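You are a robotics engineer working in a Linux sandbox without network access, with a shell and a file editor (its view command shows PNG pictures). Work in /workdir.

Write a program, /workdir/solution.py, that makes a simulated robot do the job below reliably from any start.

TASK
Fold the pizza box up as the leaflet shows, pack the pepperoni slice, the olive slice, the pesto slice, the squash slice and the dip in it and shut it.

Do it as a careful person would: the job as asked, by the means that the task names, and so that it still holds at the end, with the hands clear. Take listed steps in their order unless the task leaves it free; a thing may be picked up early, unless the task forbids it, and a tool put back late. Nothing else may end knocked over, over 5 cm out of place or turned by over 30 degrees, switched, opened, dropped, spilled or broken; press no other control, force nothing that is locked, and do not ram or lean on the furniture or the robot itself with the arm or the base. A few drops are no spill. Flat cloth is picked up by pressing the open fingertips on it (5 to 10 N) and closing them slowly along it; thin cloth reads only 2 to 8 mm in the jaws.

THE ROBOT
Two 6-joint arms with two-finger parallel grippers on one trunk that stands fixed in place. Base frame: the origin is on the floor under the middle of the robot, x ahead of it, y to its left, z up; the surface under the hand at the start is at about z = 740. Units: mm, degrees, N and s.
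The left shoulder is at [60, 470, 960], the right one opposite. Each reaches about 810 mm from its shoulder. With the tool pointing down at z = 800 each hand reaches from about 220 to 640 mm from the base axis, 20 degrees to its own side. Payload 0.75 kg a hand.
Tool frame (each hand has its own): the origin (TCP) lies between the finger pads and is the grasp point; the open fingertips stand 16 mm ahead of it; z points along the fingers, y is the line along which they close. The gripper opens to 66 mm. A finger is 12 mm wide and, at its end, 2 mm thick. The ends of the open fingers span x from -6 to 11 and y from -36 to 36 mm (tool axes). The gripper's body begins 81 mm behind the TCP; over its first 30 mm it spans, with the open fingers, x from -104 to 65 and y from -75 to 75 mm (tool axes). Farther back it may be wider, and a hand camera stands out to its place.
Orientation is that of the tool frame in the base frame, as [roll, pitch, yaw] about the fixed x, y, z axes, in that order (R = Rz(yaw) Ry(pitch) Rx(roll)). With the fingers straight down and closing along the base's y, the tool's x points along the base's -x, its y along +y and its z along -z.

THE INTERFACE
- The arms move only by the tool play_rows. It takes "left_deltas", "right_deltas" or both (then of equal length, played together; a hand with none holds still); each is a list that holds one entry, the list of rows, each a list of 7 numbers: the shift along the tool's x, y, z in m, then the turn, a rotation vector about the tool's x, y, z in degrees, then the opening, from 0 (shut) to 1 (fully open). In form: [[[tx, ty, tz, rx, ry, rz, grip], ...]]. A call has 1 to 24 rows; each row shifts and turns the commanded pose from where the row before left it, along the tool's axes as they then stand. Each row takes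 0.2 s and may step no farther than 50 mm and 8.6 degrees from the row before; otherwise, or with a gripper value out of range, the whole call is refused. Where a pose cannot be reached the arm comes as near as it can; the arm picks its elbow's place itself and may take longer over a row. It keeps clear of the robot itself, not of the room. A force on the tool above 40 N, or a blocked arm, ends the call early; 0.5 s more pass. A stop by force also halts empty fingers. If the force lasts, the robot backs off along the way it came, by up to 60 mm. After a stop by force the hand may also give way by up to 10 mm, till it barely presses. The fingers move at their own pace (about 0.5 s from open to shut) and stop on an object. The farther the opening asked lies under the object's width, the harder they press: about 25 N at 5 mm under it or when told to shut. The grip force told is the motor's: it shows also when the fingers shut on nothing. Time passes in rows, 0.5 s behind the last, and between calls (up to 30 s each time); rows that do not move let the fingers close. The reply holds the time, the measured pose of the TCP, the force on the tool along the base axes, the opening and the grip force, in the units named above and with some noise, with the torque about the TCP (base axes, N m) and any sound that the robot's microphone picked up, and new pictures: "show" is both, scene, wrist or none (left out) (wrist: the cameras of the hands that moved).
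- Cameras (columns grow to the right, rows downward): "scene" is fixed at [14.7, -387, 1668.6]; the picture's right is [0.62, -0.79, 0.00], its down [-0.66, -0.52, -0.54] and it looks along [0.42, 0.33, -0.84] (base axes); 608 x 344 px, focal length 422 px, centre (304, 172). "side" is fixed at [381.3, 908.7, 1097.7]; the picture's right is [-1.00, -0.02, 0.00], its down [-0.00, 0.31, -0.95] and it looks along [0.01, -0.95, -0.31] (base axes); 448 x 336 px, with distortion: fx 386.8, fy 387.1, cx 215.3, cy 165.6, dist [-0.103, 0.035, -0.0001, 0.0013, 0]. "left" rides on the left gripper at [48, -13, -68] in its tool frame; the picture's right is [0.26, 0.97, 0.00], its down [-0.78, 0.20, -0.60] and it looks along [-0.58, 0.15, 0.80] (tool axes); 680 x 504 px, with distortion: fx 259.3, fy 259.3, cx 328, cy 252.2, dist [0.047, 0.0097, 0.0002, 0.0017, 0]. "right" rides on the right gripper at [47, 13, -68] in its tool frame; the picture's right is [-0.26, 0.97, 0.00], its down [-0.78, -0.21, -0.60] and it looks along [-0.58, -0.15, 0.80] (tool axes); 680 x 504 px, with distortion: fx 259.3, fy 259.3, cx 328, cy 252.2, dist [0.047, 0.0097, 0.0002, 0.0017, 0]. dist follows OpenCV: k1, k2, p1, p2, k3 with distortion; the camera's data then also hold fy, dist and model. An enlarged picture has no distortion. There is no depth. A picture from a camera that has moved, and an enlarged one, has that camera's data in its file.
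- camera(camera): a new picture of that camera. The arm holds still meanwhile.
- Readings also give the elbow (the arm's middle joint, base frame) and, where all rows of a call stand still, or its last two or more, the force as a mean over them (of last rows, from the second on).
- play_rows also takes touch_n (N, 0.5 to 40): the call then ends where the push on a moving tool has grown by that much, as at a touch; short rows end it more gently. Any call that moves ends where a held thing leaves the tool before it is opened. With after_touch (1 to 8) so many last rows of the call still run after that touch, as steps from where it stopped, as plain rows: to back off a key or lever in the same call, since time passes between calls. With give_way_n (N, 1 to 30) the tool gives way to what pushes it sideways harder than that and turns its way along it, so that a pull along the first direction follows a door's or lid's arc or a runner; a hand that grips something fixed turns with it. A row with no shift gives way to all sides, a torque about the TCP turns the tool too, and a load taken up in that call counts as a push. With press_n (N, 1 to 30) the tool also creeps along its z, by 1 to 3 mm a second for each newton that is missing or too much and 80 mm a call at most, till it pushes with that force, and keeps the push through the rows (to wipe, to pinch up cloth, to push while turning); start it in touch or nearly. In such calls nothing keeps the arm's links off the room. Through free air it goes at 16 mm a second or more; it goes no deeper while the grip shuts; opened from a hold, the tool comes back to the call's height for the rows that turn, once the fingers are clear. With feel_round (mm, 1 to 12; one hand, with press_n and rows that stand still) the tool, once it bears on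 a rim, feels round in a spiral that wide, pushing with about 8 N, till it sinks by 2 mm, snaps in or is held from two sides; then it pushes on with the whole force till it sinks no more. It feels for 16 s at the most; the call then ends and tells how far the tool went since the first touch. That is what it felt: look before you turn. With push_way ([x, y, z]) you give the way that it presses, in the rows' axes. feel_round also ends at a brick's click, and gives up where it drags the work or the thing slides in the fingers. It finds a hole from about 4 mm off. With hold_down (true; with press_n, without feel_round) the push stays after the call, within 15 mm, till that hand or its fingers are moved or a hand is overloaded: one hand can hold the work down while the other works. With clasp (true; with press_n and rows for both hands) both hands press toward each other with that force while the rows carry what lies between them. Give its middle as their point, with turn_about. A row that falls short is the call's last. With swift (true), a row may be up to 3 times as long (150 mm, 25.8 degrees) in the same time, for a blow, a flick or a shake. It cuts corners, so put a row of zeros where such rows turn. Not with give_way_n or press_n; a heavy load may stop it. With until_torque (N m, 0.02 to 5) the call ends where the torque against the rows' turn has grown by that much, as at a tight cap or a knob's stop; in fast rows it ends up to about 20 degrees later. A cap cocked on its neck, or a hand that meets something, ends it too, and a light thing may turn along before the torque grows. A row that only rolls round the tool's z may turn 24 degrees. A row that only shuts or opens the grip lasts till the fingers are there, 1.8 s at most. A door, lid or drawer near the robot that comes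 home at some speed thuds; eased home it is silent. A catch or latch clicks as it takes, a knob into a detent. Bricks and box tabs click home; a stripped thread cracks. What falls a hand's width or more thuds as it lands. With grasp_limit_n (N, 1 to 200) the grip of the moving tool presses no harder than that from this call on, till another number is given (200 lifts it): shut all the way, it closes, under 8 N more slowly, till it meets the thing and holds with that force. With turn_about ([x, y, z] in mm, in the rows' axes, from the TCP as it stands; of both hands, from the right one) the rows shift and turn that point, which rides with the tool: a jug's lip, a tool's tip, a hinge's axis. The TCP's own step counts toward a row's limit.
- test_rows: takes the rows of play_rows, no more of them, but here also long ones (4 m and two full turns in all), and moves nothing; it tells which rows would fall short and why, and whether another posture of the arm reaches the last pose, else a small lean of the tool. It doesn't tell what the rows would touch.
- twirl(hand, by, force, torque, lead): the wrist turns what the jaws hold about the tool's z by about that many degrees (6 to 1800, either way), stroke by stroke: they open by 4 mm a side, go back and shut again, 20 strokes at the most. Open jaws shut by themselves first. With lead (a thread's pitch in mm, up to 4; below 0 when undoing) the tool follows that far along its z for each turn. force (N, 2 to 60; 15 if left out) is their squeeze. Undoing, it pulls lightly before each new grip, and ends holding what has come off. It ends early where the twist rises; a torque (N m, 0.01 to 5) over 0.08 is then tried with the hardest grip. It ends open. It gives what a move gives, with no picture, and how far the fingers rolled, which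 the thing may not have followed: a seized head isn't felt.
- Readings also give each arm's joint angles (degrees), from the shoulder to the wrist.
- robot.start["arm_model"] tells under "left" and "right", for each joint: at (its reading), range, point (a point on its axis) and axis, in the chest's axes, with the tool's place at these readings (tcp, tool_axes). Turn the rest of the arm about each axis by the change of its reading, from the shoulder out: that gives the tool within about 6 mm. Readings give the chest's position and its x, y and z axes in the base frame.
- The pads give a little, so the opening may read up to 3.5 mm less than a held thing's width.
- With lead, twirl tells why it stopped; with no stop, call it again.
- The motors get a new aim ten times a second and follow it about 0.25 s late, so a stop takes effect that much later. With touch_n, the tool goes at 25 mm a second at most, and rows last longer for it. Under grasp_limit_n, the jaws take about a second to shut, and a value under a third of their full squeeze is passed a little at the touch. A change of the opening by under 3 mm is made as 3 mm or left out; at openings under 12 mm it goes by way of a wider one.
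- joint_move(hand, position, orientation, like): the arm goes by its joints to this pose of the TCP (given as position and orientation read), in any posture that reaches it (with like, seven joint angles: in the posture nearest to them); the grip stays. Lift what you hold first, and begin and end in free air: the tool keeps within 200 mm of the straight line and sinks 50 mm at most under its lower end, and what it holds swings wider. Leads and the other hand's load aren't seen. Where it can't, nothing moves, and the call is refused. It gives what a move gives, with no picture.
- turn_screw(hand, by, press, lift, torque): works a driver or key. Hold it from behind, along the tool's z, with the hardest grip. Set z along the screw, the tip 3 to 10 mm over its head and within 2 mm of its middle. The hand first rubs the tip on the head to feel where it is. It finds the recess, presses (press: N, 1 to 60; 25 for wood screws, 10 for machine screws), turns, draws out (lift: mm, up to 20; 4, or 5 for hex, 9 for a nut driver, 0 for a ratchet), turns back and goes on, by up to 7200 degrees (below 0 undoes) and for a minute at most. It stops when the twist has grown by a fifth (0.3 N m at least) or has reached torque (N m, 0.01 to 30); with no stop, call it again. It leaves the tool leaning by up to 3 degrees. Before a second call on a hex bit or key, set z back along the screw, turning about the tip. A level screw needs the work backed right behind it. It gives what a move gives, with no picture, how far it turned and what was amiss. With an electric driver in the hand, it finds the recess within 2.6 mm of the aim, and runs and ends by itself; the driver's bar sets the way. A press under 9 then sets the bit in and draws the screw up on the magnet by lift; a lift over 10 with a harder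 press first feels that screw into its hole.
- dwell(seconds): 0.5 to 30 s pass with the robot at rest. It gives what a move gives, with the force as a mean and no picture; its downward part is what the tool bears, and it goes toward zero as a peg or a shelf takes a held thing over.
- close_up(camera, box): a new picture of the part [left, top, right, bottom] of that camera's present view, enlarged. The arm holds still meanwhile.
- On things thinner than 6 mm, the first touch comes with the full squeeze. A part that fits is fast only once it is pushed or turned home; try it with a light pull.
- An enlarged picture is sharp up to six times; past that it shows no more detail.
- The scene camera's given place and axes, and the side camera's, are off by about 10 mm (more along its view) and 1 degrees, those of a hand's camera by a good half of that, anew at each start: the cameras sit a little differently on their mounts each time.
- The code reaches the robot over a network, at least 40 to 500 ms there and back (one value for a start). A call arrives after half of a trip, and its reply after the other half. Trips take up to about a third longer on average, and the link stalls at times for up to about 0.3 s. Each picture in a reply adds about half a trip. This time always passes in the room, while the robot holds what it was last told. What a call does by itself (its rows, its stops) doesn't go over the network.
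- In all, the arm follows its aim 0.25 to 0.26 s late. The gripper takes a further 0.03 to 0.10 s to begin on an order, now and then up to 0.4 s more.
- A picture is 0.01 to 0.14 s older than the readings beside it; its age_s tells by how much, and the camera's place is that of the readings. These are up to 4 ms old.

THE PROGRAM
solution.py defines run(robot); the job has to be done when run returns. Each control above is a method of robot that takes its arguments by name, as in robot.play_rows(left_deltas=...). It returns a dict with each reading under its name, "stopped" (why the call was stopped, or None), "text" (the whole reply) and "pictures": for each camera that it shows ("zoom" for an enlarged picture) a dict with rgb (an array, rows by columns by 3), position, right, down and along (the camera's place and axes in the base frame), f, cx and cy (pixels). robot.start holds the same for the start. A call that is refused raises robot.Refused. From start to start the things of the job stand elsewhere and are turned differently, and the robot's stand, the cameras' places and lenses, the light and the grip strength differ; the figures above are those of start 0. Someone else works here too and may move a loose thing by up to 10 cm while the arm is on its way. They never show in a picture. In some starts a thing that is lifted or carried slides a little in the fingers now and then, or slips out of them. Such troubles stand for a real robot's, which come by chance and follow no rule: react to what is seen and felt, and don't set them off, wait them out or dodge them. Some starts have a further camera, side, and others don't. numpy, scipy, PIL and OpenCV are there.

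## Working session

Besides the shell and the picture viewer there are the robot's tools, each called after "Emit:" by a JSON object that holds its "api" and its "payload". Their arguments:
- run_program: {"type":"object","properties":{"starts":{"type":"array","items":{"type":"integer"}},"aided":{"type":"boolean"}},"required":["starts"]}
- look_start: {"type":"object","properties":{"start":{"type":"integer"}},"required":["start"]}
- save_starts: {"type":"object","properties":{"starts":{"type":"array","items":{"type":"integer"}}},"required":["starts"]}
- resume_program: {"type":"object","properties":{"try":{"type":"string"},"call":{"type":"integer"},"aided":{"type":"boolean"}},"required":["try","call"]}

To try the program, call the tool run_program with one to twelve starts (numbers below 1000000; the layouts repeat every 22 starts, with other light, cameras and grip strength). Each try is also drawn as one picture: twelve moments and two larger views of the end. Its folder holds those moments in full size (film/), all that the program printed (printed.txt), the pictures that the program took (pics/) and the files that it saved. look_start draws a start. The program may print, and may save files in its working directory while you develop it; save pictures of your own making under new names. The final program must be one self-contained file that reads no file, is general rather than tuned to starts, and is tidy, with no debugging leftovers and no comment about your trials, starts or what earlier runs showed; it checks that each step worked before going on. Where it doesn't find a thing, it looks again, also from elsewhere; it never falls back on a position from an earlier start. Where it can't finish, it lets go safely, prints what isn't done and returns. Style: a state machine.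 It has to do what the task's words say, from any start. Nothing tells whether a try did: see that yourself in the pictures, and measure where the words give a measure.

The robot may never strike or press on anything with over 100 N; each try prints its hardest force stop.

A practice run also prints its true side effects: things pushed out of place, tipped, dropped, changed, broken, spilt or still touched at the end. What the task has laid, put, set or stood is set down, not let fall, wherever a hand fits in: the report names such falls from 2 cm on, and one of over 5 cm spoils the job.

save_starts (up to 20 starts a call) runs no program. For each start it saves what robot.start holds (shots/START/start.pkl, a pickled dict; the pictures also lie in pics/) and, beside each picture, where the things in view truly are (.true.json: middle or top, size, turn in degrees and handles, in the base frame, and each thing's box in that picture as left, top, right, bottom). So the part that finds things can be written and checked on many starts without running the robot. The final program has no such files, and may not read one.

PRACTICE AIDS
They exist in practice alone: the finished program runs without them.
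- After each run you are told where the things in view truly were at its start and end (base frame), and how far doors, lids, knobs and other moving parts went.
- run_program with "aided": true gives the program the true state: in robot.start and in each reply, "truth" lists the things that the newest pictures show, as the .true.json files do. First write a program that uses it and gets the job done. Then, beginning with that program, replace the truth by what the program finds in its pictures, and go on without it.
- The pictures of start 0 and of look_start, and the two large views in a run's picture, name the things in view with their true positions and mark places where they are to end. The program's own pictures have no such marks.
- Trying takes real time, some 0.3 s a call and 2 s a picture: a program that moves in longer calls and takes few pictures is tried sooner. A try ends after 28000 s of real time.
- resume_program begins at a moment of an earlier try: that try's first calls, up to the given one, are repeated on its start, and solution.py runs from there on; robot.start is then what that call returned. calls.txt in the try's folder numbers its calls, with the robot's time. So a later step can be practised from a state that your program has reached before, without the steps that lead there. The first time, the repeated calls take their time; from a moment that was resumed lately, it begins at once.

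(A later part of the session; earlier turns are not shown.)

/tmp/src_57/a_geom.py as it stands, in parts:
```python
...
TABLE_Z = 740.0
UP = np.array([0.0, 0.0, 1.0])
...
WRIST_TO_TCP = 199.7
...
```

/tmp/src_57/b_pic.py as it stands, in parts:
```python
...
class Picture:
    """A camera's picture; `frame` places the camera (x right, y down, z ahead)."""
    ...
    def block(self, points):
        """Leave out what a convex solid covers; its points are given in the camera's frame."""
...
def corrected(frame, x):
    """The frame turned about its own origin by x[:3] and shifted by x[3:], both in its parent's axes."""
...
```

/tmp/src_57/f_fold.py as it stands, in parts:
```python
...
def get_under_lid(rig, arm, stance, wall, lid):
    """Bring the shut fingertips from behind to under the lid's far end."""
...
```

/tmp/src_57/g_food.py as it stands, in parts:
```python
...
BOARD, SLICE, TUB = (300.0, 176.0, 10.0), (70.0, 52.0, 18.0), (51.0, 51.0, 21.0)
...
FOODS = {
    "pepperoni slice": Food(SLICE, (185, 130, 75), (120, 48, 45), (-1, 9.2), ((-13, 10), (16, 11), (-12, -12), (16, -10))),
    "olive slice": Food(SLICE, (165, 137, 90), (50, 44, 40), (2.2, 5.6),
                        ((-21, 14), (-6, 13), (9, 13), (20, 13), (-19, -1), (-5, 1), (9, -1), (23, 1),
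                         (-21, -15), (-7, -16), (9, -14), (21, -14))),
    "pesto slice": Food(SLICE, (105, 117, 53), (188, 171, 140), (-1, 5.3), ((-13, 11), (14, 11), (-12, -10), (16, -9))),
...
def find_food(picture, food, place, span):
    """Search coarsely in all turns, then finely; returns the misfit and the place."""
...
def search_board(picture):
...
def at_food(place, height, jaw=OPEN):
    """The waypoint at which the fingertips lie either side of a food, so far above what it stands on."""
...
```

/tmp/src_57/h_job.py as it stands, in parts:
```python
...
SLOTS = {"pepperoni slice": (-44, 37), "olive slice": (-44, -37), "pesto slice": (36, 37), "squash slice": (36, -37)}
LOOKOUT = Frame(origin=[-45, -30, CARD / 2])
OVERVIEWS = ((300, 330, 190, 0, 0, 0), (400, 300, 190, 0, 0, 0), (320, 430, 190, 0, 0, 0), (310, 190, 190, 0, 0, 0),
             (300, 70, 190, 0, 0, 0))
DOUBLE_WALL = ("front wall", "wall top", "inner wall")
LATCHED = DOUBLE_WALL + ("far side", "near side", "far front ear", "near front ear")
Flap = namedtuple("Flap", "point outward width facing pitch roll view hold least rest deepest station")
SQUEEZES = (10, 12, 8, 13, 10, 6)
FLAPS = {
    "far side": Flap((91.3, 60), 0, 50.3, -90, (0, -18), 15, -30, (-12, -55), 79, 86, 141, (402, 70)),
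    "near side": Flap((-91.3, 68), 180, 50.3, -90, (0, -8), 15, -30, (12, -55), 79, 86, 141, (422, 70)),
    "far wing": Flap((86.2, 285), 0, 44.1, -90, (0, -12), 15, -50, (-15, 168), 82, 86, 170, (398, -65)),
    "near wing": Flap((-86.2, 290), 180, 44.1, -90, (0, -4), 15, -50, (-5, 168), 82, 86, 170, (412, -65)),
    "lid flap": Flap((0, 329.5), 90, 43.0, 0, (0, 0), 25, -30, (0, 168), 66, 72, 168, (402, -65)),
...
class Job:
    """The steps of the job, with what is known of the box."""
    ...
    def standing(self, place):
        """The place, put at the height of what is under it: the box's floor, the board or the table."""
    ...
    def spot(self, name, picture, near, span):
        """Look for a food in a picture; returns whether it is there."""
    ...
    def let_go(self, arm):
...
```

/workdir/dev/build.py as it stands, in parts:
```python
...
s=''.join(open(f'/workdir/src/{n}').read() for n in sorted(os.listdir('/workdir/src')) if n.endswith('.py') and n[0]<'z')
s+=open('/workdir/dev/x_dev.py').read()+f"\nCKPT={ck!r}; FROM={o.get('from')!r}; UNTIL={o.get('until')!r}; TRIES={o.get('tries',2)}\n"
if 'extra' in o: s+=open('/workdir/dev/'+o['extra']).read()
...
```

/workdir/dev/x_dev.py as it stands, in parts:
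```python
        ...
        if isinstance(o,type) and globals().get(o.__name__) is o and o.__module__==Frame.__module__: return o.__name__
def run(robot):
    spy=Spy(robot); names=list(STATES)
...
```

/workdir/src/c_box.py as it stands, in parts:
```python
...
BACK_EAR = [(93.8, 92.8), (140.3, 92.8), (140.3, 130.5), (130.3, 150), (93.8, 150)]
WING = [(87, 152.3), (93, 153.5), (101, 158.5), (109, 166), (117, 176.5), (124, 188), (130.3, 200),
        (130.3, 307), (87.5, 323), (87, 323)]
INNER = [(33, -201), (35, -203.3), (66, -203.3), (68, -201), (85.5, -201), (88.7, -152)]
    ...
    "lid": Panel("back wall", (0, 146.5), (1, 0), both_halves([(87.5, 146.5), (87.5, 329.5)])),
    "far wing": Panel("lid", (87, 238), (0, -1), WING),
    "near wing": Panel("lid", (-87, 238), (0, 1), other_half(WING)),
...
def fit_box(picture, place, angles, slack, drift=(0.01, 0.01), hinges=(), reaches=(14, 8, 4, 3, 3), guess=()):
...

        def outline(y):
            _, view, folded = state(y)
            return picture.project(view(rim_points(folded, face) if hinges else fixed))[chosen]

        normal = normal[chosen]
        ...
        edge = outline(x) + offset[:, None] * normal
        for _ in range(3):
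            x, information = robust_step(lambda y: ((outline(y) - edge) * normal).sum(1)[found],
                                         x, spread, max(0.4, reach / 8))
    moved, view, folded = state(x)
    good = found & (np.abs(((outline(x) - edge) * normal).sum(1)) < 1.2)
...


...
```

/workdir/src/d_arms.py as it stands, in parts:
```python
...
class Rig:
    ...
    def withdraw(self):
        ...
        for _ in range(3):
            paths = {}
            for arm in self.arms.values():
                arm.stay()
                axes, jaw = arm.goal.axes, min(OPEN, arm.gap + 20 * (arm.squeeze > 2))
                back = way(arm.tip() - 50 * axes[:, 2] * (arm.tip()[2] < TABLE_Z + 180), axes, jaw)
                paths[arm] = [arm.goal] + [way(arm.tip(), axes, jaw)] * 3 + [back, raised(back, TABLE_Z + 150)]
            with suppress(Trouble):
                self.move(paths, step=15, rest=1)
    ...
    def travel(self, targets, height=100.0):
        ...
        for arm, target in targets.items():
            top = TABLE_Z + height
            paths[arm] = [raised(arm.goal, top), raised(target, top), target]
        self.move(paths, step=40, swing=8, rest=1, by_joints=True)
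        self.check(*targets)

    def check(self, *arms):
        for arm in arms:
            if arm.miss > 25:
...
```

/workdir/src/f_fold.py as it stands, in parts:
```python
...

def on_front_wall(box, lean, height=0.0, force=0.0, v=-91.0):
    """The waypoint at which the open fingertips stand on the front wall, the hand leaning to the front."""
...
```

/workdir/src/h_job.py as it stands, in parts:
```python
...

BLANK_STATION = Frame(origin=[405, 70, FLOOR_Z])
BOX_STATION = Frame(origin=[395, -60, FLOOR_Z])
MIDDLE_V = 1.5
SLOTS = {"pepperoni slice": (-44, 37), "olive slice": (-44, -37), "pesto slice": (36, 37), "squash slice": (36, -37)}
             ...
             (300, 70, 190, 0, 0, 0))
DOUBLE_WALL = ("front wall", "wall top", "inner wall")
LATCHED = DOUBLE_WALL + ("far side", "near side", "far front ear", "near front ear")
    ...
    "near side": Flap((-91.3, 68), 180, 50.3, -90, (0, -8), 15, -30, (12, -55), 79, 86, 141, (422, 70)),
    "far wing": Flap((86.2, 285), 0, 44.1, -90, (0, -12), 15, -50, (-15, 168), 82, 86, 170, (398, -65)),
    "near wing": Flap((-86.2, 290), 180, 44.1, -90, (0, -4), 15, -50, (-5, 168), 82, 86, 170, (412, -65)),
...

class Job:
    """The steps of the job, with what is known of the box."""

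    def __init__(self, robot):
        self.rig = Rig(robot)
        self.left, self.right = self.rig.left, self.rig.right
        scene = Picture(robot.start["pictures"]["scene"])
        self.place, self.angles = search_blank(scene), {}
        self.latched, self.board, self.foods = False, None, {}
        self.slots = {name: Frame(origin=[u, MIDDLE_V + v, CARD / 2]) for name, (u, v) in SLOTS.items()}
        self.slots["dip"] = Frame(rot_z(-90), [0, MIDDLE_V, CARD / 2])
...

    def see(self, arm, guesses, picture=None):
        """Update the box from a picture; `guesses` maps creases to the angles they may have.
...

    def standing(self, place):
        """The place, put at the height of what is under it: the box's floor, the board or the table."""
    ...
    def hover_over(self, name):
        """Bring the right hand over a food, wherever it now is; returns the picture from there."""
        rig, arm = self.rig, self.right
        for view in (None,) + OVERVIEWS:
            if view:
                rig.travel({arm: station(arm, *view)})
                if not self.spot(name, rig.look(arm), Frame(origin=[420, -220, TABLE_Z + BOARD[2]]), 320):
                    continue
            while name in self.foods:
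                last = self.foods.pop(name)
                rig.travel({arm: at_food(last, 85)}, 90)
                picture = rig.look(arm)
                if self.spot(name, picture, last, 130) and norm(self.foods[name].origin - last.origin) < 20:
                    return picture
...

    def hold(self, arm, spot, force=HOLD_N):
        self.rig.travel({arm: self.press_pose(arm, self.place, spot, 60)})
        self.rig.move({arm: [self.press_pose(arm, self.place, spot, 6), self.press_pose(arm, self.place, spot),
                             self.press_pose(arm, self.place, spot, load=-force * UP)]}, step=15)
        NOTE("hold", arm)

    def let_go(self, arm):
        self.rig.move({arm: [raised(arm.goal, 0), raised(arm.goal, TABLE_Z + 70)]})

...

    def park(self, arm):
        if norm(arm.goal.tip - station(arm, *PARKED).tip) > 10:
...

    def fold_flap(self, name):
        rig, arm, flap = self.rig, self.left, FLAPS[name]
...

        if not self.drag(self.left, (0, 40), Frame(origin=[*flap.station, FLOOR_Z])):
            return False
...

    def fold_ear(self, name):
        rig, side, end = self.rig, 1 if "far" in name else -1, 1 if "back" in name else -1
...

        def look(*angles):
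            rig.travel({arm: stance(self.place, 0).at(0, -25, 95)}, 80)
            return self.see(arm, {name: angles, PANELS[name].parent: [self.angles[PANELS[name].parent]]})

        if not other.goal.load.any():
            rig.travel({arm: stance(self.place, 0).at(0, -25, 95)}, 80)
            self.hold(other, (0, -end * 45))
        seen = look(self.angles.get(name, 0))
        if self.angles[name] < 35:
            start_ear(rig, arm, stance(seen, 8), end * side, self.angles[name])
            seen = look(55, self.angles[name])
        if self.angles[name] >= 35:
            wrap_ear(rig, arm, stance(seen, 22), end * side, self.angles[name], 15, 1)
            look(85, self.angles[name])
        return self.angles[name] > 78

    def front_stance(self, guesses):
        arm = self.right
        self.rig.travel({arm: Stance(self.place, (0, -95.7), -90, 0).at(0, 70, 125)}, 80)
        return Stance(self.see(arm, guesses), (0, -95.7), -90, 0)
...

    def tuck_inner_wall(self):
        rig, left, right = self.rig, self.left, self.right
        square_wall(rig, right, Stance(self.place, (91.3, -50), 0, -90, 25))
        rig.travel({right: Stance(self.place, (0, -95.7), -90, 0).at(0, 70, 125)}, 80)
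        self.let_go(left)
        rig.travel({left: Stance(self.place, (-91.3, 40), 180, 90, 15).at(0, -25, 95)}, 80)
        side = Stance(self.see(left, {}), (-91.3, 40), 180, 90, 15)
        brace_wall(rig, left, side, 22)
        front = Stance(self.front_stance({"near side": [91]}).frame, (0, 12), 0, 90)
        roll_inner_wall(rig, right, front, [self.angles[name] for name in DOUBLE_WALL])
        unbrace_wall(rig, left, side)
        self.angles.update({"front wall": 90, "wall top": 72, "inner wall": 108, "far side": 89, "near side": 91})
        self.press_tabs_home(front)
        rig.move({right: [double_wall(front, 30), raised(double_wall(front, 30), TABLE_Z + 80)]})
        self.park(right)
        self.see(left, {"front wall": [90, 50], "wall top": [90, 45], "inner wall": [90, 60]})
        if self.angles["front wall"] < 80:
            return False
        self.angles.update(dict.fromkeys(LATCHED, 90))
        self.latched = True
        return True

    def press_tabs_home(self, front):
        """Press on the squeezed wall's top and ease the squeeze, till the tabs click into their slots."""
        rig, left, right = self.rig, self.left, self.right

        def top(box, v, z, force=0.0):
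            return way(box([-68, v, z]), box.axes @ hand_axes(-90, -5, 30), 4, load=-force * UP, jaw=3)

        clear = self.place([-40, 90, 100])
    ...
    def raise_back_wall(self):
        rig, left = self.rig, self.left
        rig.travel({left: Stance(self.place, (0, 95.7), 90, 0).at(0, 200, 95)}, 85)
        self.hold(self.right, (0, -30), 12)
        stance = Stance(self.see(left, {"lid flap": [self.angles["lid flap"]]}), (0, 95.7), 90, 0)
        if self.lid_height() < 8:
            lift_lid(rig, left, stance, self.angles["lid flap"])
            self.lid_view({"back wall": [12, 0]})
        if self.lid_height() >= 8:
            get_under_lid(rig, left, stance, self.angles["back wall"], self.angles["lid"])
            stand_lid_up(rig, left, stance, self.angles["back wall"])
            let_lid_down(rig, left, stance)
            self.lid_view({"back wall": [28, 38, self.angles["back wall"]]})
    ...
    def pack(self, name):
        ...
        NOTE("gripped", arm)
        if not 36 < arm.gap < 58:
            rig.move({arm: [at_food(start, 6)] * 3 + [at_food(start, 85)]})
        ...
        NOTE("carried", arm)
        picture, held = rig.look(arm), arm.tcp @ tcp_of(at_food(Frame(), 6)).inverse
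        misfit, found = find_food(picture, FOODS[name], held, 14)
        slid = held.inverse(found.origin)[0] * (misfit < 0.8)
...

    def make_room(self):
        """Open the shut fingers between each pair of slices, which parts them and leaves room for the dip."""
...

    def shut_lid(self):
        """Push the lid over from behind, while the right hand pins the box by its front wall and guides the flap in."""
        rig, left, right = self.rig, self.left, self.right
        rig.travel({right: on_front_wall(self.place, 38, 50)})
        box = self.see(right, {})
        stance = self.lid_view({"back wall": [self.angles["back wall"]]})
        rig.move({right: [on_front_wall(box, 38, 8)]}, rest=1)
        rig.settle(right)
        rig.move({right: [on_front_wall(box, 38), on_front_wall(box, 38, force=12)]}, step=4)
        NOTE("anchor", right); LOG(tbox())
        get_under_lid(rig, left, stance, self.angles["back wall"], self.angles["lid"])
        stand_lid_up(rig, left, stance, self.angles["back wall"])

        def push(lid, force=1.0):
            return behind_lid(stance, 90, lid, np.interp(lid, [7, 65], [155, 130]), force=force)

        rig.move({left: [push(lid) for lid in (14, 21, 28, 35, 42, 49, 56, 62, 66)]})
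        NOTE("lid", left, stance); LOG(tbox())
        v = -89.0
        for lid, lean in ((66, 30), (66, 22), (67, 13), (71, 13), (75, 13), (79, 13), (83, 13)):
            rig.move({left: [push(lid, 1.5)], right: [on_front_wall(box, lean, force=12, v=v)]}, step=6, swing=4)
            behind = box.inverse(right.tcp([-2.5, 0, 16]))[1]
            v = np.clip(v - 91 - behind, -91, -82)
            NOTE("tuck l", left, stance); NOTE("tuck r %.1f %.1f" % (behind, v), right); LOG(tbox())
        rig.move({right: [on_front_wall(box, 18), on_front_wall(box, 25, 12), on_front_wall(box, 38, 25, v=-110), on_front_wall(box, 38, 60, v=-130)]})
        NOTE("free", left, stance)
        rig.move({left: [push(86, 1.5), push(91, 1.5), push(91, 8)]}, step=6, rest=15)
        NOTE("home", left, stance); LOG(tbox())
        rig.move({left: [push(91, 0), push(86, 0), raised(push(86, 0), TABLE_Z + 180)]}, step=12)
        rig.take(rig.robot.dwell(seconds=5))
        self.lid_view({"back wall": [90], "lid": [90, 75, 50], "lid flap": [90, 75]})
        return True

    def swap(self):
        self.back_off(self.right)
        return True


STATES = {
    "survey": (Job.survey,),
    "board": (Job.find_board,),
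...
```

```bash
cd /workdir/dev; python3 - <<'P'
from ed import *
sub('c_box.py','(87, 152.3)','(87.3, 152.3)'); sub('c_box.py','(87.5, 323), (87, 323)]','(87.3, 323)]'); sub('c_box.py','87, 238)','87.3, 238)',0)
sub('d_arms.py','''        paths = {}
        for arm, target in targets.items():
            top = TABLE_Z + height
            paths[arm] = [raised(arm.goal, top), raised(target, top), target]
        self.move(paths, step=40, swing=8, rest=1, by_joints=True)
        self.check(*targets)
''','''        top = TABLE_Z + height
        paths = {arm: [raised(arm.goal, top), raised(target, top), target] for arm, target in targets.items()
                 if not all(map(np.allclose, target, arm.goal))}
        if paths:
            self.move(paths, step=40, swing=8, rest=1, by_joints=True)
            self.check(*paths)
''')
cut('h_job.py','BLANK_STATION =','MIDDLE_V','''WALL_STATION = (400, 70)
''')
sub('h_job.py','MIDDLE_V = 1.5','MIDDLE_V = 3.0')
sub('h_job.py','DOUBLE_WALL = (','OVERLOOKS = ((290, 40, 290, 0, 0, 0), (300, 180, 270, -20, 0, 0))\nLID_ANGLES = {"back wall": (28, 88), "lid": (0, 45, 70, 92)}\nDOUBLE_WALL = (')
cut('h_job.py','    "far wing": Flap(','}\n\n\nclass Job','''    "far wing": Flap((87.3, 285), 0, 43.0, -90, (0, -12), 15, -50, (-15, 168), 86, 91, 176, (398, -65)),
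    "near wing": Flap((-87.3, 290), 180, 43.0, -90, (0, -4), 15, -50, (-5, 168), 86, 91, 176, (412, -65)),
    "lid flap": Flap((0, 329.5), 90, 43.0, 0, (0, 0), 25, -30, (0, 168), 66, 73, 168, (402, -65)),
''')
cut('h_job.py','        scene = Picture(robot.start','        self.slots = {','''        self.place, self.angles, self.latched = None, {}, False
        self.board, self.foods = None, {}
''')
cut('h_job.py','    def see(self','    def standing(','''    def look_past_board(self, arm):
        picture = self.rig.look(arm)
        if self.board:
            picture.block(picture.frame.inverse(self.board(grid(BOARD[0] / 2 + 5, BOARD[1] / 2 + 5, 7.7).reshape(-1, 3) + 5 * UP)))
        return picture

    def see(self, arm, guesses, picture=None, elsewhere=()):
        """Update the box from a picture; `guesses` maps creases to the angles they may have.

        Returns the box's frame as this hand has to take it.
        """
        picture = picture or self.look_past_board(arm)
        loose = [name for name, panel in PANELS.items() if panel.parent in guesses]
        hinges = {**{name: 1.5 for name in self.angles if not (self.latched and name in LATCHED)},
                  **{name: 5.0 for name in loose}, **{name: 12.0 for name in guesses}}
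        options = [{**self.angles, **dict(zip(guesses, angles))} for angles in product(*guesses.values())]
        fit = best_fit(fit_box(picture, place, angles, (0.3, 1.5), (3, 8), hinges, (24, 14, 8, 4, 3, 3))
                       for angles in options for place in (self.place, *elsewhere))
        SEEN(self, arm, picture, fit)
        if not fit or len(fit.agree) < max(20, 0.3 * len(fit.expected)):
            raise Trouble("the box is not where it was")
        self.place, self.angles = fit.place, fit.angles
        return fit.seen

    def locate(self, guesses):
        """Look for the box all round its last place, from one view after another."""
        for arm, view in product((self.left, self.right), OVERLOOKS):
            self.rig.travel({arm: station(arm, *view)}, view[2])
            picture = self.look_past_board(arm)
            self.rig.travel({arm: station(arm, *PARKED)}, view[2])
            found = search(picture, box_faces(self.angles), self.place, (130, 130), range(-40, 41, 4))[1]
            with suppress(Trouble):
                return self.see(arm, guesses, picture, [found])
        raise Trouble("the box is nowhere to be seen")

    def find_board(self):
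        self.park(self.left)
        for view in OVERVIEWS:
            self.rig.travel({self.right: station(self.right, *view)})
            picture = self.rig.look(self.right)
            for face in box_faces(self.angles):
                picture.block(picture.frame.inverse(self.place(face)))
            score, board = search_board(picture)
            LOG("board", score, board.origin, board.yaw)
            if score > 0.5:
                self.board = board
                return True
        return False

''')
sub('h_job.py','''            while name in self.foods:
                last =''','''            for _ in range(3):
                if name not in self.foods:
                    break
                last =''')
sub('h_job.py','''< 20:
                    return picture''','''< 20:
                    return''')
sub('h_job.py','''                picture = rig.look(arm)
                if self.spot(name, picture, last, 130)''','''                if self.spot(name, rig.look(arm), last, 130)''')
sub('h_job.py','wherever it now is; returns the picture from there."""','wherever it now is."""')
cut('h_job.py','    def hold(self','    def let_go','''    def hold(self, arm, spot, force=HOLD_N):
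        """Press the box onto the table, unless this hand does so already."""
        if not arm.goal.load.any():
            self.rig.travel({arm: self.press_pose(arm, self.place, spot, 60)})
            self.rig.move({arm: [self.press_pose(arm, self.place, spot, 6), self.press_pose(arm, self.place, spot),
                                 self.press_pose(arm, self.place, spot, load=-force * UP)]}, step=15)

''')
cut('h_job.py','    def park(self','    def fold_flap','''    def park(self, *arms):
        self.rig.travel({arm: station(arm, *PARKED) for arm in arms})

    def bring_to(self, point, slack=1.0):
        """Slide the box to where the hands can work on it, and square to the robot."""
        goal = Frame(origin=[*point, FLOOR_Z])

        def there():
            return norm((goal.origin - self.place.origin) / [7, 15, 99]) < slack and abs(self.place.yaw) < 3 * slack

        for slides in range(5 * (not there())):
            if slides:
                self.place = slide(self.rig, self.place, goal)
            self.rig.travel({self.left: self.press_pose(self.left, self.place, (0, 60), 110),
                             self.right: station(self.right, *PARKED)})
            self.see(self.left, {})
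            if there():
                break
        if not there():
            raise Trouble("the box does not slide to its place")

    def recover(self, creases):
        """Clear both hands away and, once the box is known, find it and these creases of it again."""
        self.rig.withdraw()
        self.park(self.left, self.right)
        if self.board:
            self.locate(creases)

    # -- steps

    def survey(self):
        rig = self.rig
        survey = Survey([self.left, self.right], search_blank(Picture(rig.robot.camera(camera="scene")["pictures"]["scene"])))
        rig.jump(self.right, station(self.right, *PARKED))
        rig.jump(self.left, station(self.left, *SURVEY[0]))
        for arm in (self.left, self.right):
            for view in SURVEY:
                rig.travel({arm: station(arm, *view)})
                survey.add(arm, arm.joints, rig.look(arm))
            self.park(arm)
        good = survey.finish()
        self.place = survey.place
        LOG(list(good.values()), self.left.offsets, self.right.offsets)
        rig.travel({self.left: station(self.left, *SURVEY[0])})
        self.see(self.left, {})
        return min(good.values()) >= 4 and norm(self.place.origin - survey.place.origin) < 8

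''')
cut('h_job.py','        if not self.drag(self.left, (0, 40)','    def fold_ear','''        self.bring_to(flap.station)
        for squeeze in SQUEEZES + (None,):
            self.bring_to(flap.station, 2)
            near = look(flap.pitch[0], self.angles.get(name, 0) + 3)
            if self.angles[name] > 7:
                break
            if squeeze is None:
                return False
            pinch_up(rig, arm, near, flap.width, 36, squeeze)
        hover(flap.pitch[1])
        self.hold(self.right, flap.hold)
        near = look(flap.pitch[1], self.angles[name])
        depth = flap.rest / KEPT_SHARE + SPRING
        for linger in (0, 10, 25, 30):
            if self.angles[name] > flap.least:
                break
            start = self.angles[name]
            reached = push_over(rig, arm, near, flap.width, flap.roll, start, min(flap.deepest, depth), linger * (depth > flap.deepest))
            near = look(flap.pitch[1], KEPT_SHARE * (reached - SPRING), start)
            depth += min(12, (flap.rest - self.angles[name]) / KEPT_SHARE)
        self.back_off(self.right)
        return self.angles[name] > flap.least - 2

''')
cut('h_job.py','        def look(*angles):\n            rig.travel({arm: stance(self.place, 0)','    def front_stance','''        def look(*angles):
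            rig.travel({arm: stance(self.place, 0).at(0, -25, 95)}, 80)
            self.hold(other, (0, -end * 45))
            return self.see(arm, {name: angles, PANELS[name].parent: [self.angles[PANELS[name].parent]]})

        self.bring_to(WALL_STATION, 2)
        if arm.goal.load.any():
            self.back_off(arm)
        seen = look(self.angles.get(name, 0))
        if self.angles[name] < 35:
            start_ear(rig, arm, stance(seen, 8), end * side, self.angles[name])
            seen = look(55, self.angles[name])
        for linger in (1, 4):
            if 35 <= self.angles[name] < 78:
                wrap_ear(rig, arm, stance(seen, 22), end * side, self.angles[name], linger)
                seen = look(85, self.angles[name])
        return self.angles[name] >= 78

''')
sub('h_job.py','''        rig, arm = self.rig, self.right
        near = self.front_stance({})
        for squeeze in SQUEEZES + (None,):
            raised_by = self.angles.get("inner wall", 0) + self.angles.get("wall top", 0)
            if raised_by > 7:
                break
''','''        rig, arm = self.rig, self.right
        self.bring_to(WALL_STATION, 2)
        self.hold(self.left, (0, 45))
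        near = self.front_stance({})
        if self.angles.get("front wall", 0) > 30:
            return True
        for squeeze in SQUEEZES + (None,):
            if panel_frames(self.angles)["inner wall"]([0, -201, 0])[2] > 7:
                break
''')
cut('h_job.py','    def tuck_inner_wall','    def press_tabs_home','''    def tuck_inner_wall(self):
        if self.angles["front wall"] < 80:
            self.bring_to(WALL_STATION, 2.5)
            self.double_front_wall()
        if self.angles["front wall"] < 80:
            return False
        self.angles.update(dict.fromkeys(LATCHED, 90))
        self.latched = True
        return True

    def double_front_wall(self):
        rig, left, right = self.rig, self.left, self.right
        self.hold(left, (0, 45))
        square_wall(rig, right, Stance(self.place, (91.3, -50), 0, -90, 25))
        rig.travel({right: Stance(self.place, (0, -95.7), -90, 0).at(0, 70, 125)}, 80)
        self.let_go(left)
        rig.travel({left: Stance(self.place, (-91.3, 40), 180, 90, 15).at(0, -25, 95)}, 80)
        side = Stance(self.see(left, {}), (-91.3, 40), 180, 90, 15)
        brace_wall(rig, left, side, 22)
        front = Stance(self.front_stance({"near side": [91]}).frame, (0, 12), 0, 90)
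        roll_inner_wall(rig, right, front, [self.angles[name] for name in DOUBLE_WALL])
        unbrace_wall(rig, left, side)
        self.angles.update({"front wall": 90, "wall top": 72, "inner wall": 108, "far side": 89, "near side": 91})
        self.press_tabs_home(front)
        rig.move({right: [double_wall(front, 30), raised(double_wall(front, 30), TABLE_Z + 80)]})
        self.park(right)
        self.see(left, {"front wall": [90, 50], "wall top": [90, 45], "inner wall": [90, 60]})

''')
sub('h_job.py','''        rig, left = self.rig, self.left
        rig.travel({left: Stance(self.place, (0, 95.7), 90, 0).at(0, 200, 95)}, 85)
''','''        rig, left = self.rig, self.left
        if self.lid_height() > 75:
            return True
        if self.lid_height() < 8:
            self.bring_to(FLAPS["lid flap"].station, 2)
        rig.travel({left: Stance(self.place, (0, 95.7), 90, 0).at(0, 200, 95 + self.lid_height())}, 85)
''')
sub('h_job.py','''            get_under_lid(rig, left, stance, self.angles["back wall"], self.angles["lid"])
            stand_lid_up(rig, left, stance, self.angles["back wall"])
            let''','''            stand_lid_up(rig, left, stance, self.angles["back wall"])
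            let''')
cut('h_job.py','        if not 36 < arm.gap < 58:','    def make_room','''        if not holds_food(arm):
            let_food_go(rig, arm, start)
            return False
        try:
            set_food_down(rig, arm, self.carry(name, start))
        except Trouble:
            rig.wait(2)
            if holds_food(arm):
                rig.move({arm: [raised(way(arm.tip(), arm.goal.axes, 0), TABLE_Z + 76)]})
                set_food_down(rig, arm, start)
            raise
        self.foods[name] = self.place @ slot
        self.hover_over(name)
        return in_slot()

    def carry(self, name, start):
        """Lift a held food over the box and look at both; returns where to set it down."""
        rig, arm, food = self.rig, self.right, FOODS[name]
        path = [at_food(start, 20, 0), at_food(start, TABLE_Z + 76 - start.origin[2], 0), at_food(self.place @ LOOKOUT, 74, 0)]
        rig.move({arm: path}, step=20, rest=1)
        NOTE("carried", arm)
        if not holds_food(arm):
            raise Trouble(f"the {name} slipped out")
        picture, held = self.look_past_board(arm), arm.tcp @ tcp_of(at_food(Frame(), 6)).inverse
        misfit, found = find_food(rig.look(arm), food, held, 14)
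        slid = held.inverse(found.origin)[0] * (misfit < 0.8)
        FOUND(name, misfit, held.inverse @ found, picture)
        picture.block(picture.frame.inverse(held(block_corners(food.size) * 1.15 + [slid, 0, 0])))
        return self.see(arm, {}, picture) @ self.slots[name] @ Frame(origin=[-slid, 0, 0])

''')
sub('h_job.py','''        picture, held = self.look_past_board(arm), arm.tcp @ tcp_of(at_food(Frame(), 6)).inverse
        misfit, found = find_food(rig.look(arm), food, held, 14)''','''        picture, held = rig.look(arm), arm.tcp @ tcp_of(at_food(Frame(), 6)).inverse
        misfit, found = find_food(picture, food, held, 14)''')
sub('h_job.py','''        return self.see(arm, {}, picture) @ self.slots''','''        return self.see(arm, {}, self.without_board(picture)) @ self.slots''')
sub('h_job.py','''    def look_past_board(self, arm):
        picture = self.rig.look(arm)
''','''    def without_board(self, picture):
''')
sub('h_job.py','self.look_past_board(arm)','self.without_board(self.rig.look(arm))',0)
cut('h_job.py','    def shut_lid(self',None,'''    def shut_lid(self):
        rig, left = self.rig, self.left
        self.park(self.right)
        stance = self.lid_view({"back wall": [self.angles["back wall"]]})
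        if self.lid_height() > 70:
            self.swing_lid_in(stance)
        else:
            rig.travel({left: on_lid(stance, 75, 0)}, 130)
        rig.move({left: [on_lid(stance, 87, 1.5)]}, step=6, rest=2)
        NOTE("low", left, stance)
        home = left.tip()[2] - left.goal.tip[2] < 11
        if home:
            rig.move({left: [on_lid(stance, 91, 1.5), on_lid(stance, 91, 8)]}, step=6, rest=15)
            NOTE("home", left, stance); LOG(tbox())
            home = left.tip()[2] - left.goal.tip[2] < 4
        rig.move({left: [raised(left.goal, 0), on_lid(stance, 84, 0), raised(on_lid(stance, 84, 0), TABLE_Z + 180)]}, step=12)
        rig.wait(5)
        self.lid_view(LID_ANGLES)
        LOG("lid height", self.lid_height())
        self.park(left, self.right)
        return home and self.lid_height() < 66

    def swing_lid_in(self, stance):
        """Push the lid over from behind, while the right hand pins the box by its front wall and guides the flap in."""
        rig, left, right = self.rig, self.left, self.right
        rig.travel({right: on_front_wall(self.place, 38, 50)})
        box = self.see(right, {})
        rig.move({right: [on_front_wall(box, 38, 8)]}, rest=1)
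        rig.settle(right)
        rig.move({right: [on_front_wall(box, 38), on_front_wall(box, 38, force=12)]}, step=4)
        NOTE("anchor", right); LOG(tbox())
        stand_lid_up(rig, left, stance, min(self.angles["back wall"], 30))
        rig.move({left: [on_lid(stance, lid) for lid in (14, 21, 28, 35, 42, 49, 56, 62, 66)]})
        NOTE("lid", left, stance); LOG(tbox())
        v = -89.0
        for lid, lean in ((66, 30), (66, 22), (67, 13), (71, 13), (75, 13), (79, 13), (83, 13)):
            rig.move({left: [on_lid(stance, lid, 1.5)], right: [on_front_wall(box, lean, force=12, v=v)]}, step=6, swing=4)
            behind = box.inverse(right.tcp([-2.5, 0, 16]))[1]
            v = np.clip(v - 91 - behind, -91, -82)
            NOTE("tuck l %.1f %.1f" % (behind, v), left, stance)
        rig.move({right: [on_front_wall(box, 18), on_front_wall(box, 25, 12), on_front_wall(box, 38, 25, v=-110),
                          on_front_wall(box, 38, 60, v=-130)]})


# -------------------------------------------------------- the state machine

State = namedtuple("State", "step arguments creases")
ATTEMPTS = 5


def folding(step, *names):
    return {f"fold the {name}": State(step, (name,), {name: (0, 15, 45, 85)}) for name in names}


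def packing(*names):
    return {f"pack the {name}": State(Job.pack, (name,), {}) for name in names}


# In their order.  `creases` are those that a state may leave at any of several angles if it is cut short.
STATES = {
    "survey the blank": State(Job.survey, (), {}),
    "find the board": State(Job.find_board, (), {}),
    **folding(Job.fold_flap, "near side", "far side"),
    **folding(Job.fold_ear, "far back ear", "near back ear", "far front ear", "near front ear"),
    "raise the front wall": State(Job.raise_front_wall, (), {"front wall": (0, 20, 45), "inner wall": (0, 12)}),
    "tuck the inner wall in": State(Job.tuck_inner_wall, (), {"front wall": (45, 90), "wall top": (0, 45, 90),
                                                              "inner wall": (12, 55, 90)}),
    **folding(Job.fold_flap, "near wing", "far wing", "lid flap"),
    "raise the back wall": State(Job.raise_back_wall, (), {"back wall": (0, 15, 30)}),
    "find the board again": State(Job.find_board, (), {}),
    **packing(*SLOTS),
    "make room for the dip": State(Job.make_room, (), {}),
    **packing("dip"),
    "shut the lid": State(Job.shut_lid, (), LID_ANGLES),
}


def attempt(job, name, again):
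    """Run one state, after a recovery if it has failed before; returns whether its check was passed."""
    state = STATES[name]
    try:
        if again:
            job.recover(state.creases)
        return state.step(job, *state.arguments)
    except (Trouble, job.rig.robot.Refused, np.linalg.LinAlgError) as trouble:
        print(f"Trouble as I {name}: {trouble}")
        TRACE(trouble)
        return False


def run(robot):
    job, to_do, failures = Job(robot), list(STATES), 0
    while to_do and failures < ATTEMPTS:
        if attempt(job, to_do[0], failures > 0):
            to_do, failures = to_do[1:], 0
        else:
            failures += 1
    if to_do:
        with suppress(Trouble, robot.Refused):
            job.rig.withdraw()
            job.park(job.left, job.right)
        print("Not done:", "; ".join(to_do))
    else:
        print("The box is folded, packed and shut.")
''')
sub('f_fold.py','''def on_front_wall(''','''def on_lid(stance, lid, force=1.0):
    """The waypoint at which the shut fingertips hold the lid at this angle to the upright back wall."""
    return behind_lid(stance, 90, lid, np.interp(lid, [7, 65], [155, 130]), force=force)


def on_front_wall(''')
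open('/workdir/src/g_food.py','a').write('') 
s=open('/workdir/src/g_food.py').read().rstrip('\n')+'''


def holds_food(arm):
    return 36 < arm.gap < 58


def set_food_down(rig, arm, place):
    rig.move({arm: [at_food(place, TABLE_Z + 72 - place.origin[2], 0), at_food(place, 30, 0)]}, step=15, swing=8, rest=1)
    rig.settle(arm)
    rig.move({arm: [at_food(place, 4, 0)]}, step=6, rest=2)
    NOTE("set", arm)
    let_food_go(rig, arm, place)


def let_food_go(rig, arm, place):
    rig.move({arm: [at_food(place, height, 61) for height in (4, 4, 4, 4, 25, 85)]}, step=15)


'''
open('/workdir/src/g_food.py','w').write(s)
# harness
cut('/workdir/dev/x_dev.py','def run(robot):',None,'''def TRACE(e): LOG('  TROUBLE',[(f.name,f.lineno) for f in traceback.extract_tb(e.__traceback__)][1:-1],repr(e)[:110])
def full(k): return [n for n in STATES if n.endswith(k) or n.endswith(k+' in')][0] if k else None
def run(robot):
    spy=Spy(robot); names=list(STATES); tries=0
    if CKPT and robot.start['time_s']>1:
        class U(pickle.Unpickler):
            def persistent_load(s,k): return spy if k=='robot' else globals()[k]
        job,state,DEV['n'],T,*more=U(io.BytesIO(base64.b64decode(CKPT))).load(); TRUTH.update(T); i=names.index(full(FROM or state)); tries=more[0] if more else 0
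        for a in (job.left,job.right): a.__dict__.setdefault('given_mount',a.mount)
        globals().get('PATCH',lambda j:0)(job)
    else: job=Job(spy); i=0
    while i<len(names):
        n=names[i]; P(open('ck%03d.pkl'%DEV['n'],'wb')).dump((job,n,DEV['n'],TRUTH,tries)); LOG('STATE',n,'t=%.0f'%DEV['t'])
        try: ok=attempt(job,n,tries>0)
        except Exception as e: LOG([(f.name,f.lineno) for f in traceback.extract_tb(e.__traceback__)],repr(e)[:200]); print('EXC',n,repr(e)[:200]); break
        LOG('END',n,ok,tang(False) if any(k in n for k in('inner wall','back wall','shut')) else '',tbox())
        if ok:
            i+=1; tries=0
            if n==full(UNTIL): break
        else:
            tries+=1
            if tries>=TRIES: print('FAILED',n); break
    P(open('ck%03d.pkl'%DEV['n'],'wb')).dump((job,names[min(i,len(names)-1)],DEV['n'],TRUTH,tries))
    print('calls',DEV['n'],tang(False))
''')
sub('h_job.py','print(f"Trouble as I {name}: {trouble}")','print(f"{name}: {str(trouble)[:80]}")')
P
cat > mock.py <<'E'
exec(open('off.py').read())
def NOTE(tag,arm,st=None):
    if os.environ.get('ST') and os.environ['ST'] in cur:
        print('   ',tag,arm.wanted.round(),'reach %.0f hands %.0f'%(norm(arm.tcp([0,0,-WRIST_TO_TCP])-arm.shoulder),hands(arm)))
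def LOG(*a): pass
SEEN=FOUND=tbox=LOG
s=start_of(8)
class R:
    start=s
    class Refused(Exception): pass
    dwell=staticmethod(lambda **k:None)
BODY=np.array([[x,y,z] for x,Y in((-104,25),(-60,25),(-25,75),(0,75),(25,75),(65,75),(65,0)) for y in(-Y,0,Y) for z in(-81,-111)],float)
BOXP=np.array([[x,y,z] for x in np.linspace(-104,65,8) for y in np.linspace(-75,75,7) for z in(-81,-111,-150)],float)
stat={}
def rec(k,v,mx=True):
    d=stat.setdefault(cur,{}); d[k]=(max if mx else min)(d.get(k,v),v)
def hands(a):
    o=job.left if a is job.right else job.right
    q=o.tcp.inverse(a.tcp(BOXP)); return np.linalg.norm(np.maximum(0,np.maximum([-104,-75,-150]-q,q-[65,75,-81])),axis=1).min()
aim0=Arm.aim
def aim(self,t):
    p=aim0(self,t); self.hist=getattr(self,'hist',[])+[(self.wanted,t)]; self.joints=self.wanted; self.gap=max(t.jaw,56 if t.load[2]<-15 and t.jaw<60 else 0,47*('pack' in cur)); self.squeeze=10
    rec('miss',norm(self.tip()-t.tip)); rec('reach'+self.name[0],norm(self.tcp([0,0,-WRIST_TO_TCP])-self.shoulder)); rec('q6',abs(self.wanted[5])); rec('q5',abs(self.wanted[4]),False)
    b=self.tcp(BODY); rec('xmin',b[:,0].min(),False); rec('xmax',b[:,0].max()); rec('zmin',b[:,2].min()-740,False)
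    return p
Arm.aim=aim
def play(self,poses,rest,options):
    n=len(next(iter(poses.values())))-1; d=stat.setdefault(cur,{}); d['rows']=d.get('rows',0)+n+rest
    for k in range(n):
        for a in poses: a.joints=a.hist[k-n][0]
        rec('hands',hands(job.left),False)
    for a,p in poses.items(): a.command=p[-1][0]; a.hist=[]
    return {'text':'click'}
Rig.play=play; Arm.learn=lambda s:None; Rig.take=lambda s,r:r
def see(self,arm,guesses,picture=None,e=()):
    self.angles.update({k:v[0]+5*(0<v[0]<7)+10*(v[0]>60)*(k not in DOUBLE_WALL) for k,v in guesses.items()}); self.angles.setdefault('lid',0); return self.place
Job.see=see; Job.without_board=lambda s,p:p; Rig.look=lambda s,a:None
def park_all():
    for a in(job.left,job.right): w=station(a,*PARKED); a.wanted=a.solve(w); a.aim(w)
def show(ok): print('%-24s'%cur,ok,' '.join('%s=%.0f'%kv for kv in stat.get(cur,{}).items()))
job=Job(R); cur='init'; park_all()
if sys.argv[1]=='slides':
    for n in range(22):
        T={t['name']:t for t in json.load(open(glob.glob(f'/workdir/shots/{n}/pics/*scene.true.json')[0]))}['pizza box']
        park_all(); job.place=Frame(rot_z(T['yaw']),[*T['centre'][:2],FLOOR_Z]); cur='%d %s %.0f'%(n,T['centre'][:2],T['yaw']); job.bring_to((422,70)); show('')
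    sys.exit()
dx,dy,dyaw=(list(map(float,sys.argv[1:]))+[0])[:3]
slide0=slide
def slide(rig,a,b): slide0(rig,a,b); return corrected(b,[0,0,dyaw,dx,dy,0])
job.place=Frame(origin=[440,20,FLOOR_Z])
for cur,st in list(STATES.items())[2:]:
    if st.step in(Job.find_board,Job.pack,Job.make_room): continue
    show(st.step(job,*st.arguments))
E
python3 mock.py 3 -5 2; python3 mock.py slides | awk '{print}' | cut -c1-150
```

```text
fold the near side       True miss=0 reachl=502 q6=135 q5=23 xmin=199 xmax=519 zmin=36 rows=188 hands=28 reachr=537
fold the far side        True miss=0 reachl=581 q6=136 q5=20 xmin=246 xmax=626 zmin=36 reachr=529 rows=194 hands=38
fold the far back ear    True miss=0 reachl=495 q6=119 q5=38 xmin=320 xmax=573 zmin=36 rows=114 hands=81 reachr=521
fold the near back ear   True miss=0 reachl=465 q6=129 q5=11 xmin=230 xmax=544 zmin=77 rows=80 hands=60
fold the far front ear   True miss=0 reachr=572 q6=124 q5=34 xmin=258 xmax=578 zmin=36 rows=103 hands=63 reachl=451
fold the near front ear  True miss=0 reachr=551 q6=141 q5=24 xmin=241 xmax=552 zmin=77 rows=77 hands=43
raise the front wall     True miss=0 reachr=569 q6=135 q5=33 xmin=264 xmax=521 zmin=33 rows=139 hands=13
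tuck the inner wall in   True miss=0 reachr=593 q6=131 q5=34 xmin=208 xmax=570 zmin=59 rows=215 hands=0 reachl=527
fold the near wing       True miss=0 reachl=543 q6=135 q5=20 xmin=192 xmax=523 zmin=36 rows=204 hands=17 reachr=579
fold the far wing        True miss=0 reachl=543 q6=136 q5=20 xmin=246 xmax=604 zmin=36 reachr=564 rows=196 hands=30
fold the lid flap        True miss=0 reachl=431 q6=132 q5=33 xmin=305 xmax=508 zmin=36 rows=87 hands=51 reachr=573
raise the back wall      True miss=0 reachl=576 q6=122 q5=40 xmin=236 xmax=503 zmin=36 rows=146 hands=137 reachr=504
shut the lid             False miss=0 reachr=472 q6=122 q5=33 xmin=236 xmax=507 zmin=67 rows=182 hands=35 reachl=552Traceback (most recent call last):
  File "/workdir/dev/mock.py", line 44, in <module>
    T={t['name']:t for t in json.load(open(glob.glob(f'/workdir/shots/{n}/pics/*scene.true.json')[0]))}['pizza box']
       ~^^^^^^^^
TypeError: string indices must be integers, not 'str'
```

```bash
cd /workdir/dev; python3 -c "
import json,glob
d=json.load(open(glob.glob('/workdir/shots/0/pics/*scene.true.json')[0])); print(list(d)[:5])"; sed -i "s/json.load(open(glob.glob(f'\/workdir\/shots\/{n}\/pics\/\*scene.true.json')\[0\]))}/[v for v in json.load(open(glob.glob(f'\/workdir\/shots\/{n}\/pics\/*scene.true.json')[0])).values() if isinstance(v,list)][0]}/" mock.py; python3 mock.py slides | awk '{$1=$1; print}' | sed 's/q6=[0-9]* //; s/rows=[0-9]* //; s/zmin=[0-9]* //; s/miss=0 //' | cut -c1-150
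```

```text
['time_s', 'things']
0 [361.0, 43.0] -17 reachl=462 q5=20 xmin=246 xmax=505 hands=146 reachr=530
1 [390.0, -12.0] -21 reachl=528 q5=21 xmin=246 xmax=512 hands=142 reachr=530
2 [412.0, 39.0] -30 reachl=533 q5=23 xmin=246 xmax=551 hands=130 reachr=530
3 [412.0, 37.0] 38 reachl=458 q5=11 xmin=225 xmax=509 hands=116 reachr=530
4 [380.0, 55.0] 21 reachl=458 q5=13 xmin=232 xmax=505 hands=142 reachr=530
5 [408.0, 18.0] -8 reachl=495 q5=22 xmin=246 xmax=505 hands=151 reachr=530
6 [366.0, 38.0] 2 reachl=458 q5=16 xmin=246 xmax=505 hands=151 reachr=530
7 [400.0, -3.0] 33 reachl=458 q5=11 xmin=224 xmax=505 hands=125 reachr=530
8 [355.0, 49.0] 3 reachl=458 q5=15 xmin=246 xmax=505 hands=151 reachr=530
9 [372.0, -7.0] 20 reachl=458 q5=11 xmin=226 xmax=505 hands=144 reachr=530
10 [381.0, 26.0] 26 reachl=458 q5=11 xmin=221 xmax=505 hands=135 reachr=530
11 [389.0, 58.0] -22 reachl=485 q5=23 xmin=246 xmax=510 hands=141 reachr=530
12 [348.0, 50.0] 12 reachl=458 q5=13 xmin=222 xmax=505 hands=149 reachr=530
13 [410.0, 12.0] 11 reachl=469 q5=18 xmin=246 xmax=505 hands=150 reachr=530
14 [472.0, 38.0] 8 reachl=502 q5=23 xmin=246 xmax=541 hands=151 reachr=544
15 [402.0, 45.0] -10 reachl=477 q5=23 xmin=246 xmax=505 hands=151 reachr=530
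16 [438.0, 30.0] -8 reachl=510 q5=23 xmin=246 xmax=531 hands=151 reachr=530
17 [467.0, 40.0] 5 reachl=502 q5=23 xmin=246 xmax=539 hands=151 reachr=540
18 [392.0, 27.0] 15 reachl=458 q5=15 xmin=246 xmax=505 hands=147 reachr=530
19 [358.0, -4.0] -23 reachl=504 q5=18 xmin=244 xmax=505 hands=140 reachr=530
20 [430.0, 21.0] 14 reachl=473 q5=19 xmin=246 xmax=505 hands=149 reachr=530
21 [456.0, 9.0] 5 reachl=513 q5=23 xmin=246 xmax=528 hands=151 reachr=530
```

```bash
cd /workdir/dev; python3 build.py tries=4
```

```text
(no output)
```

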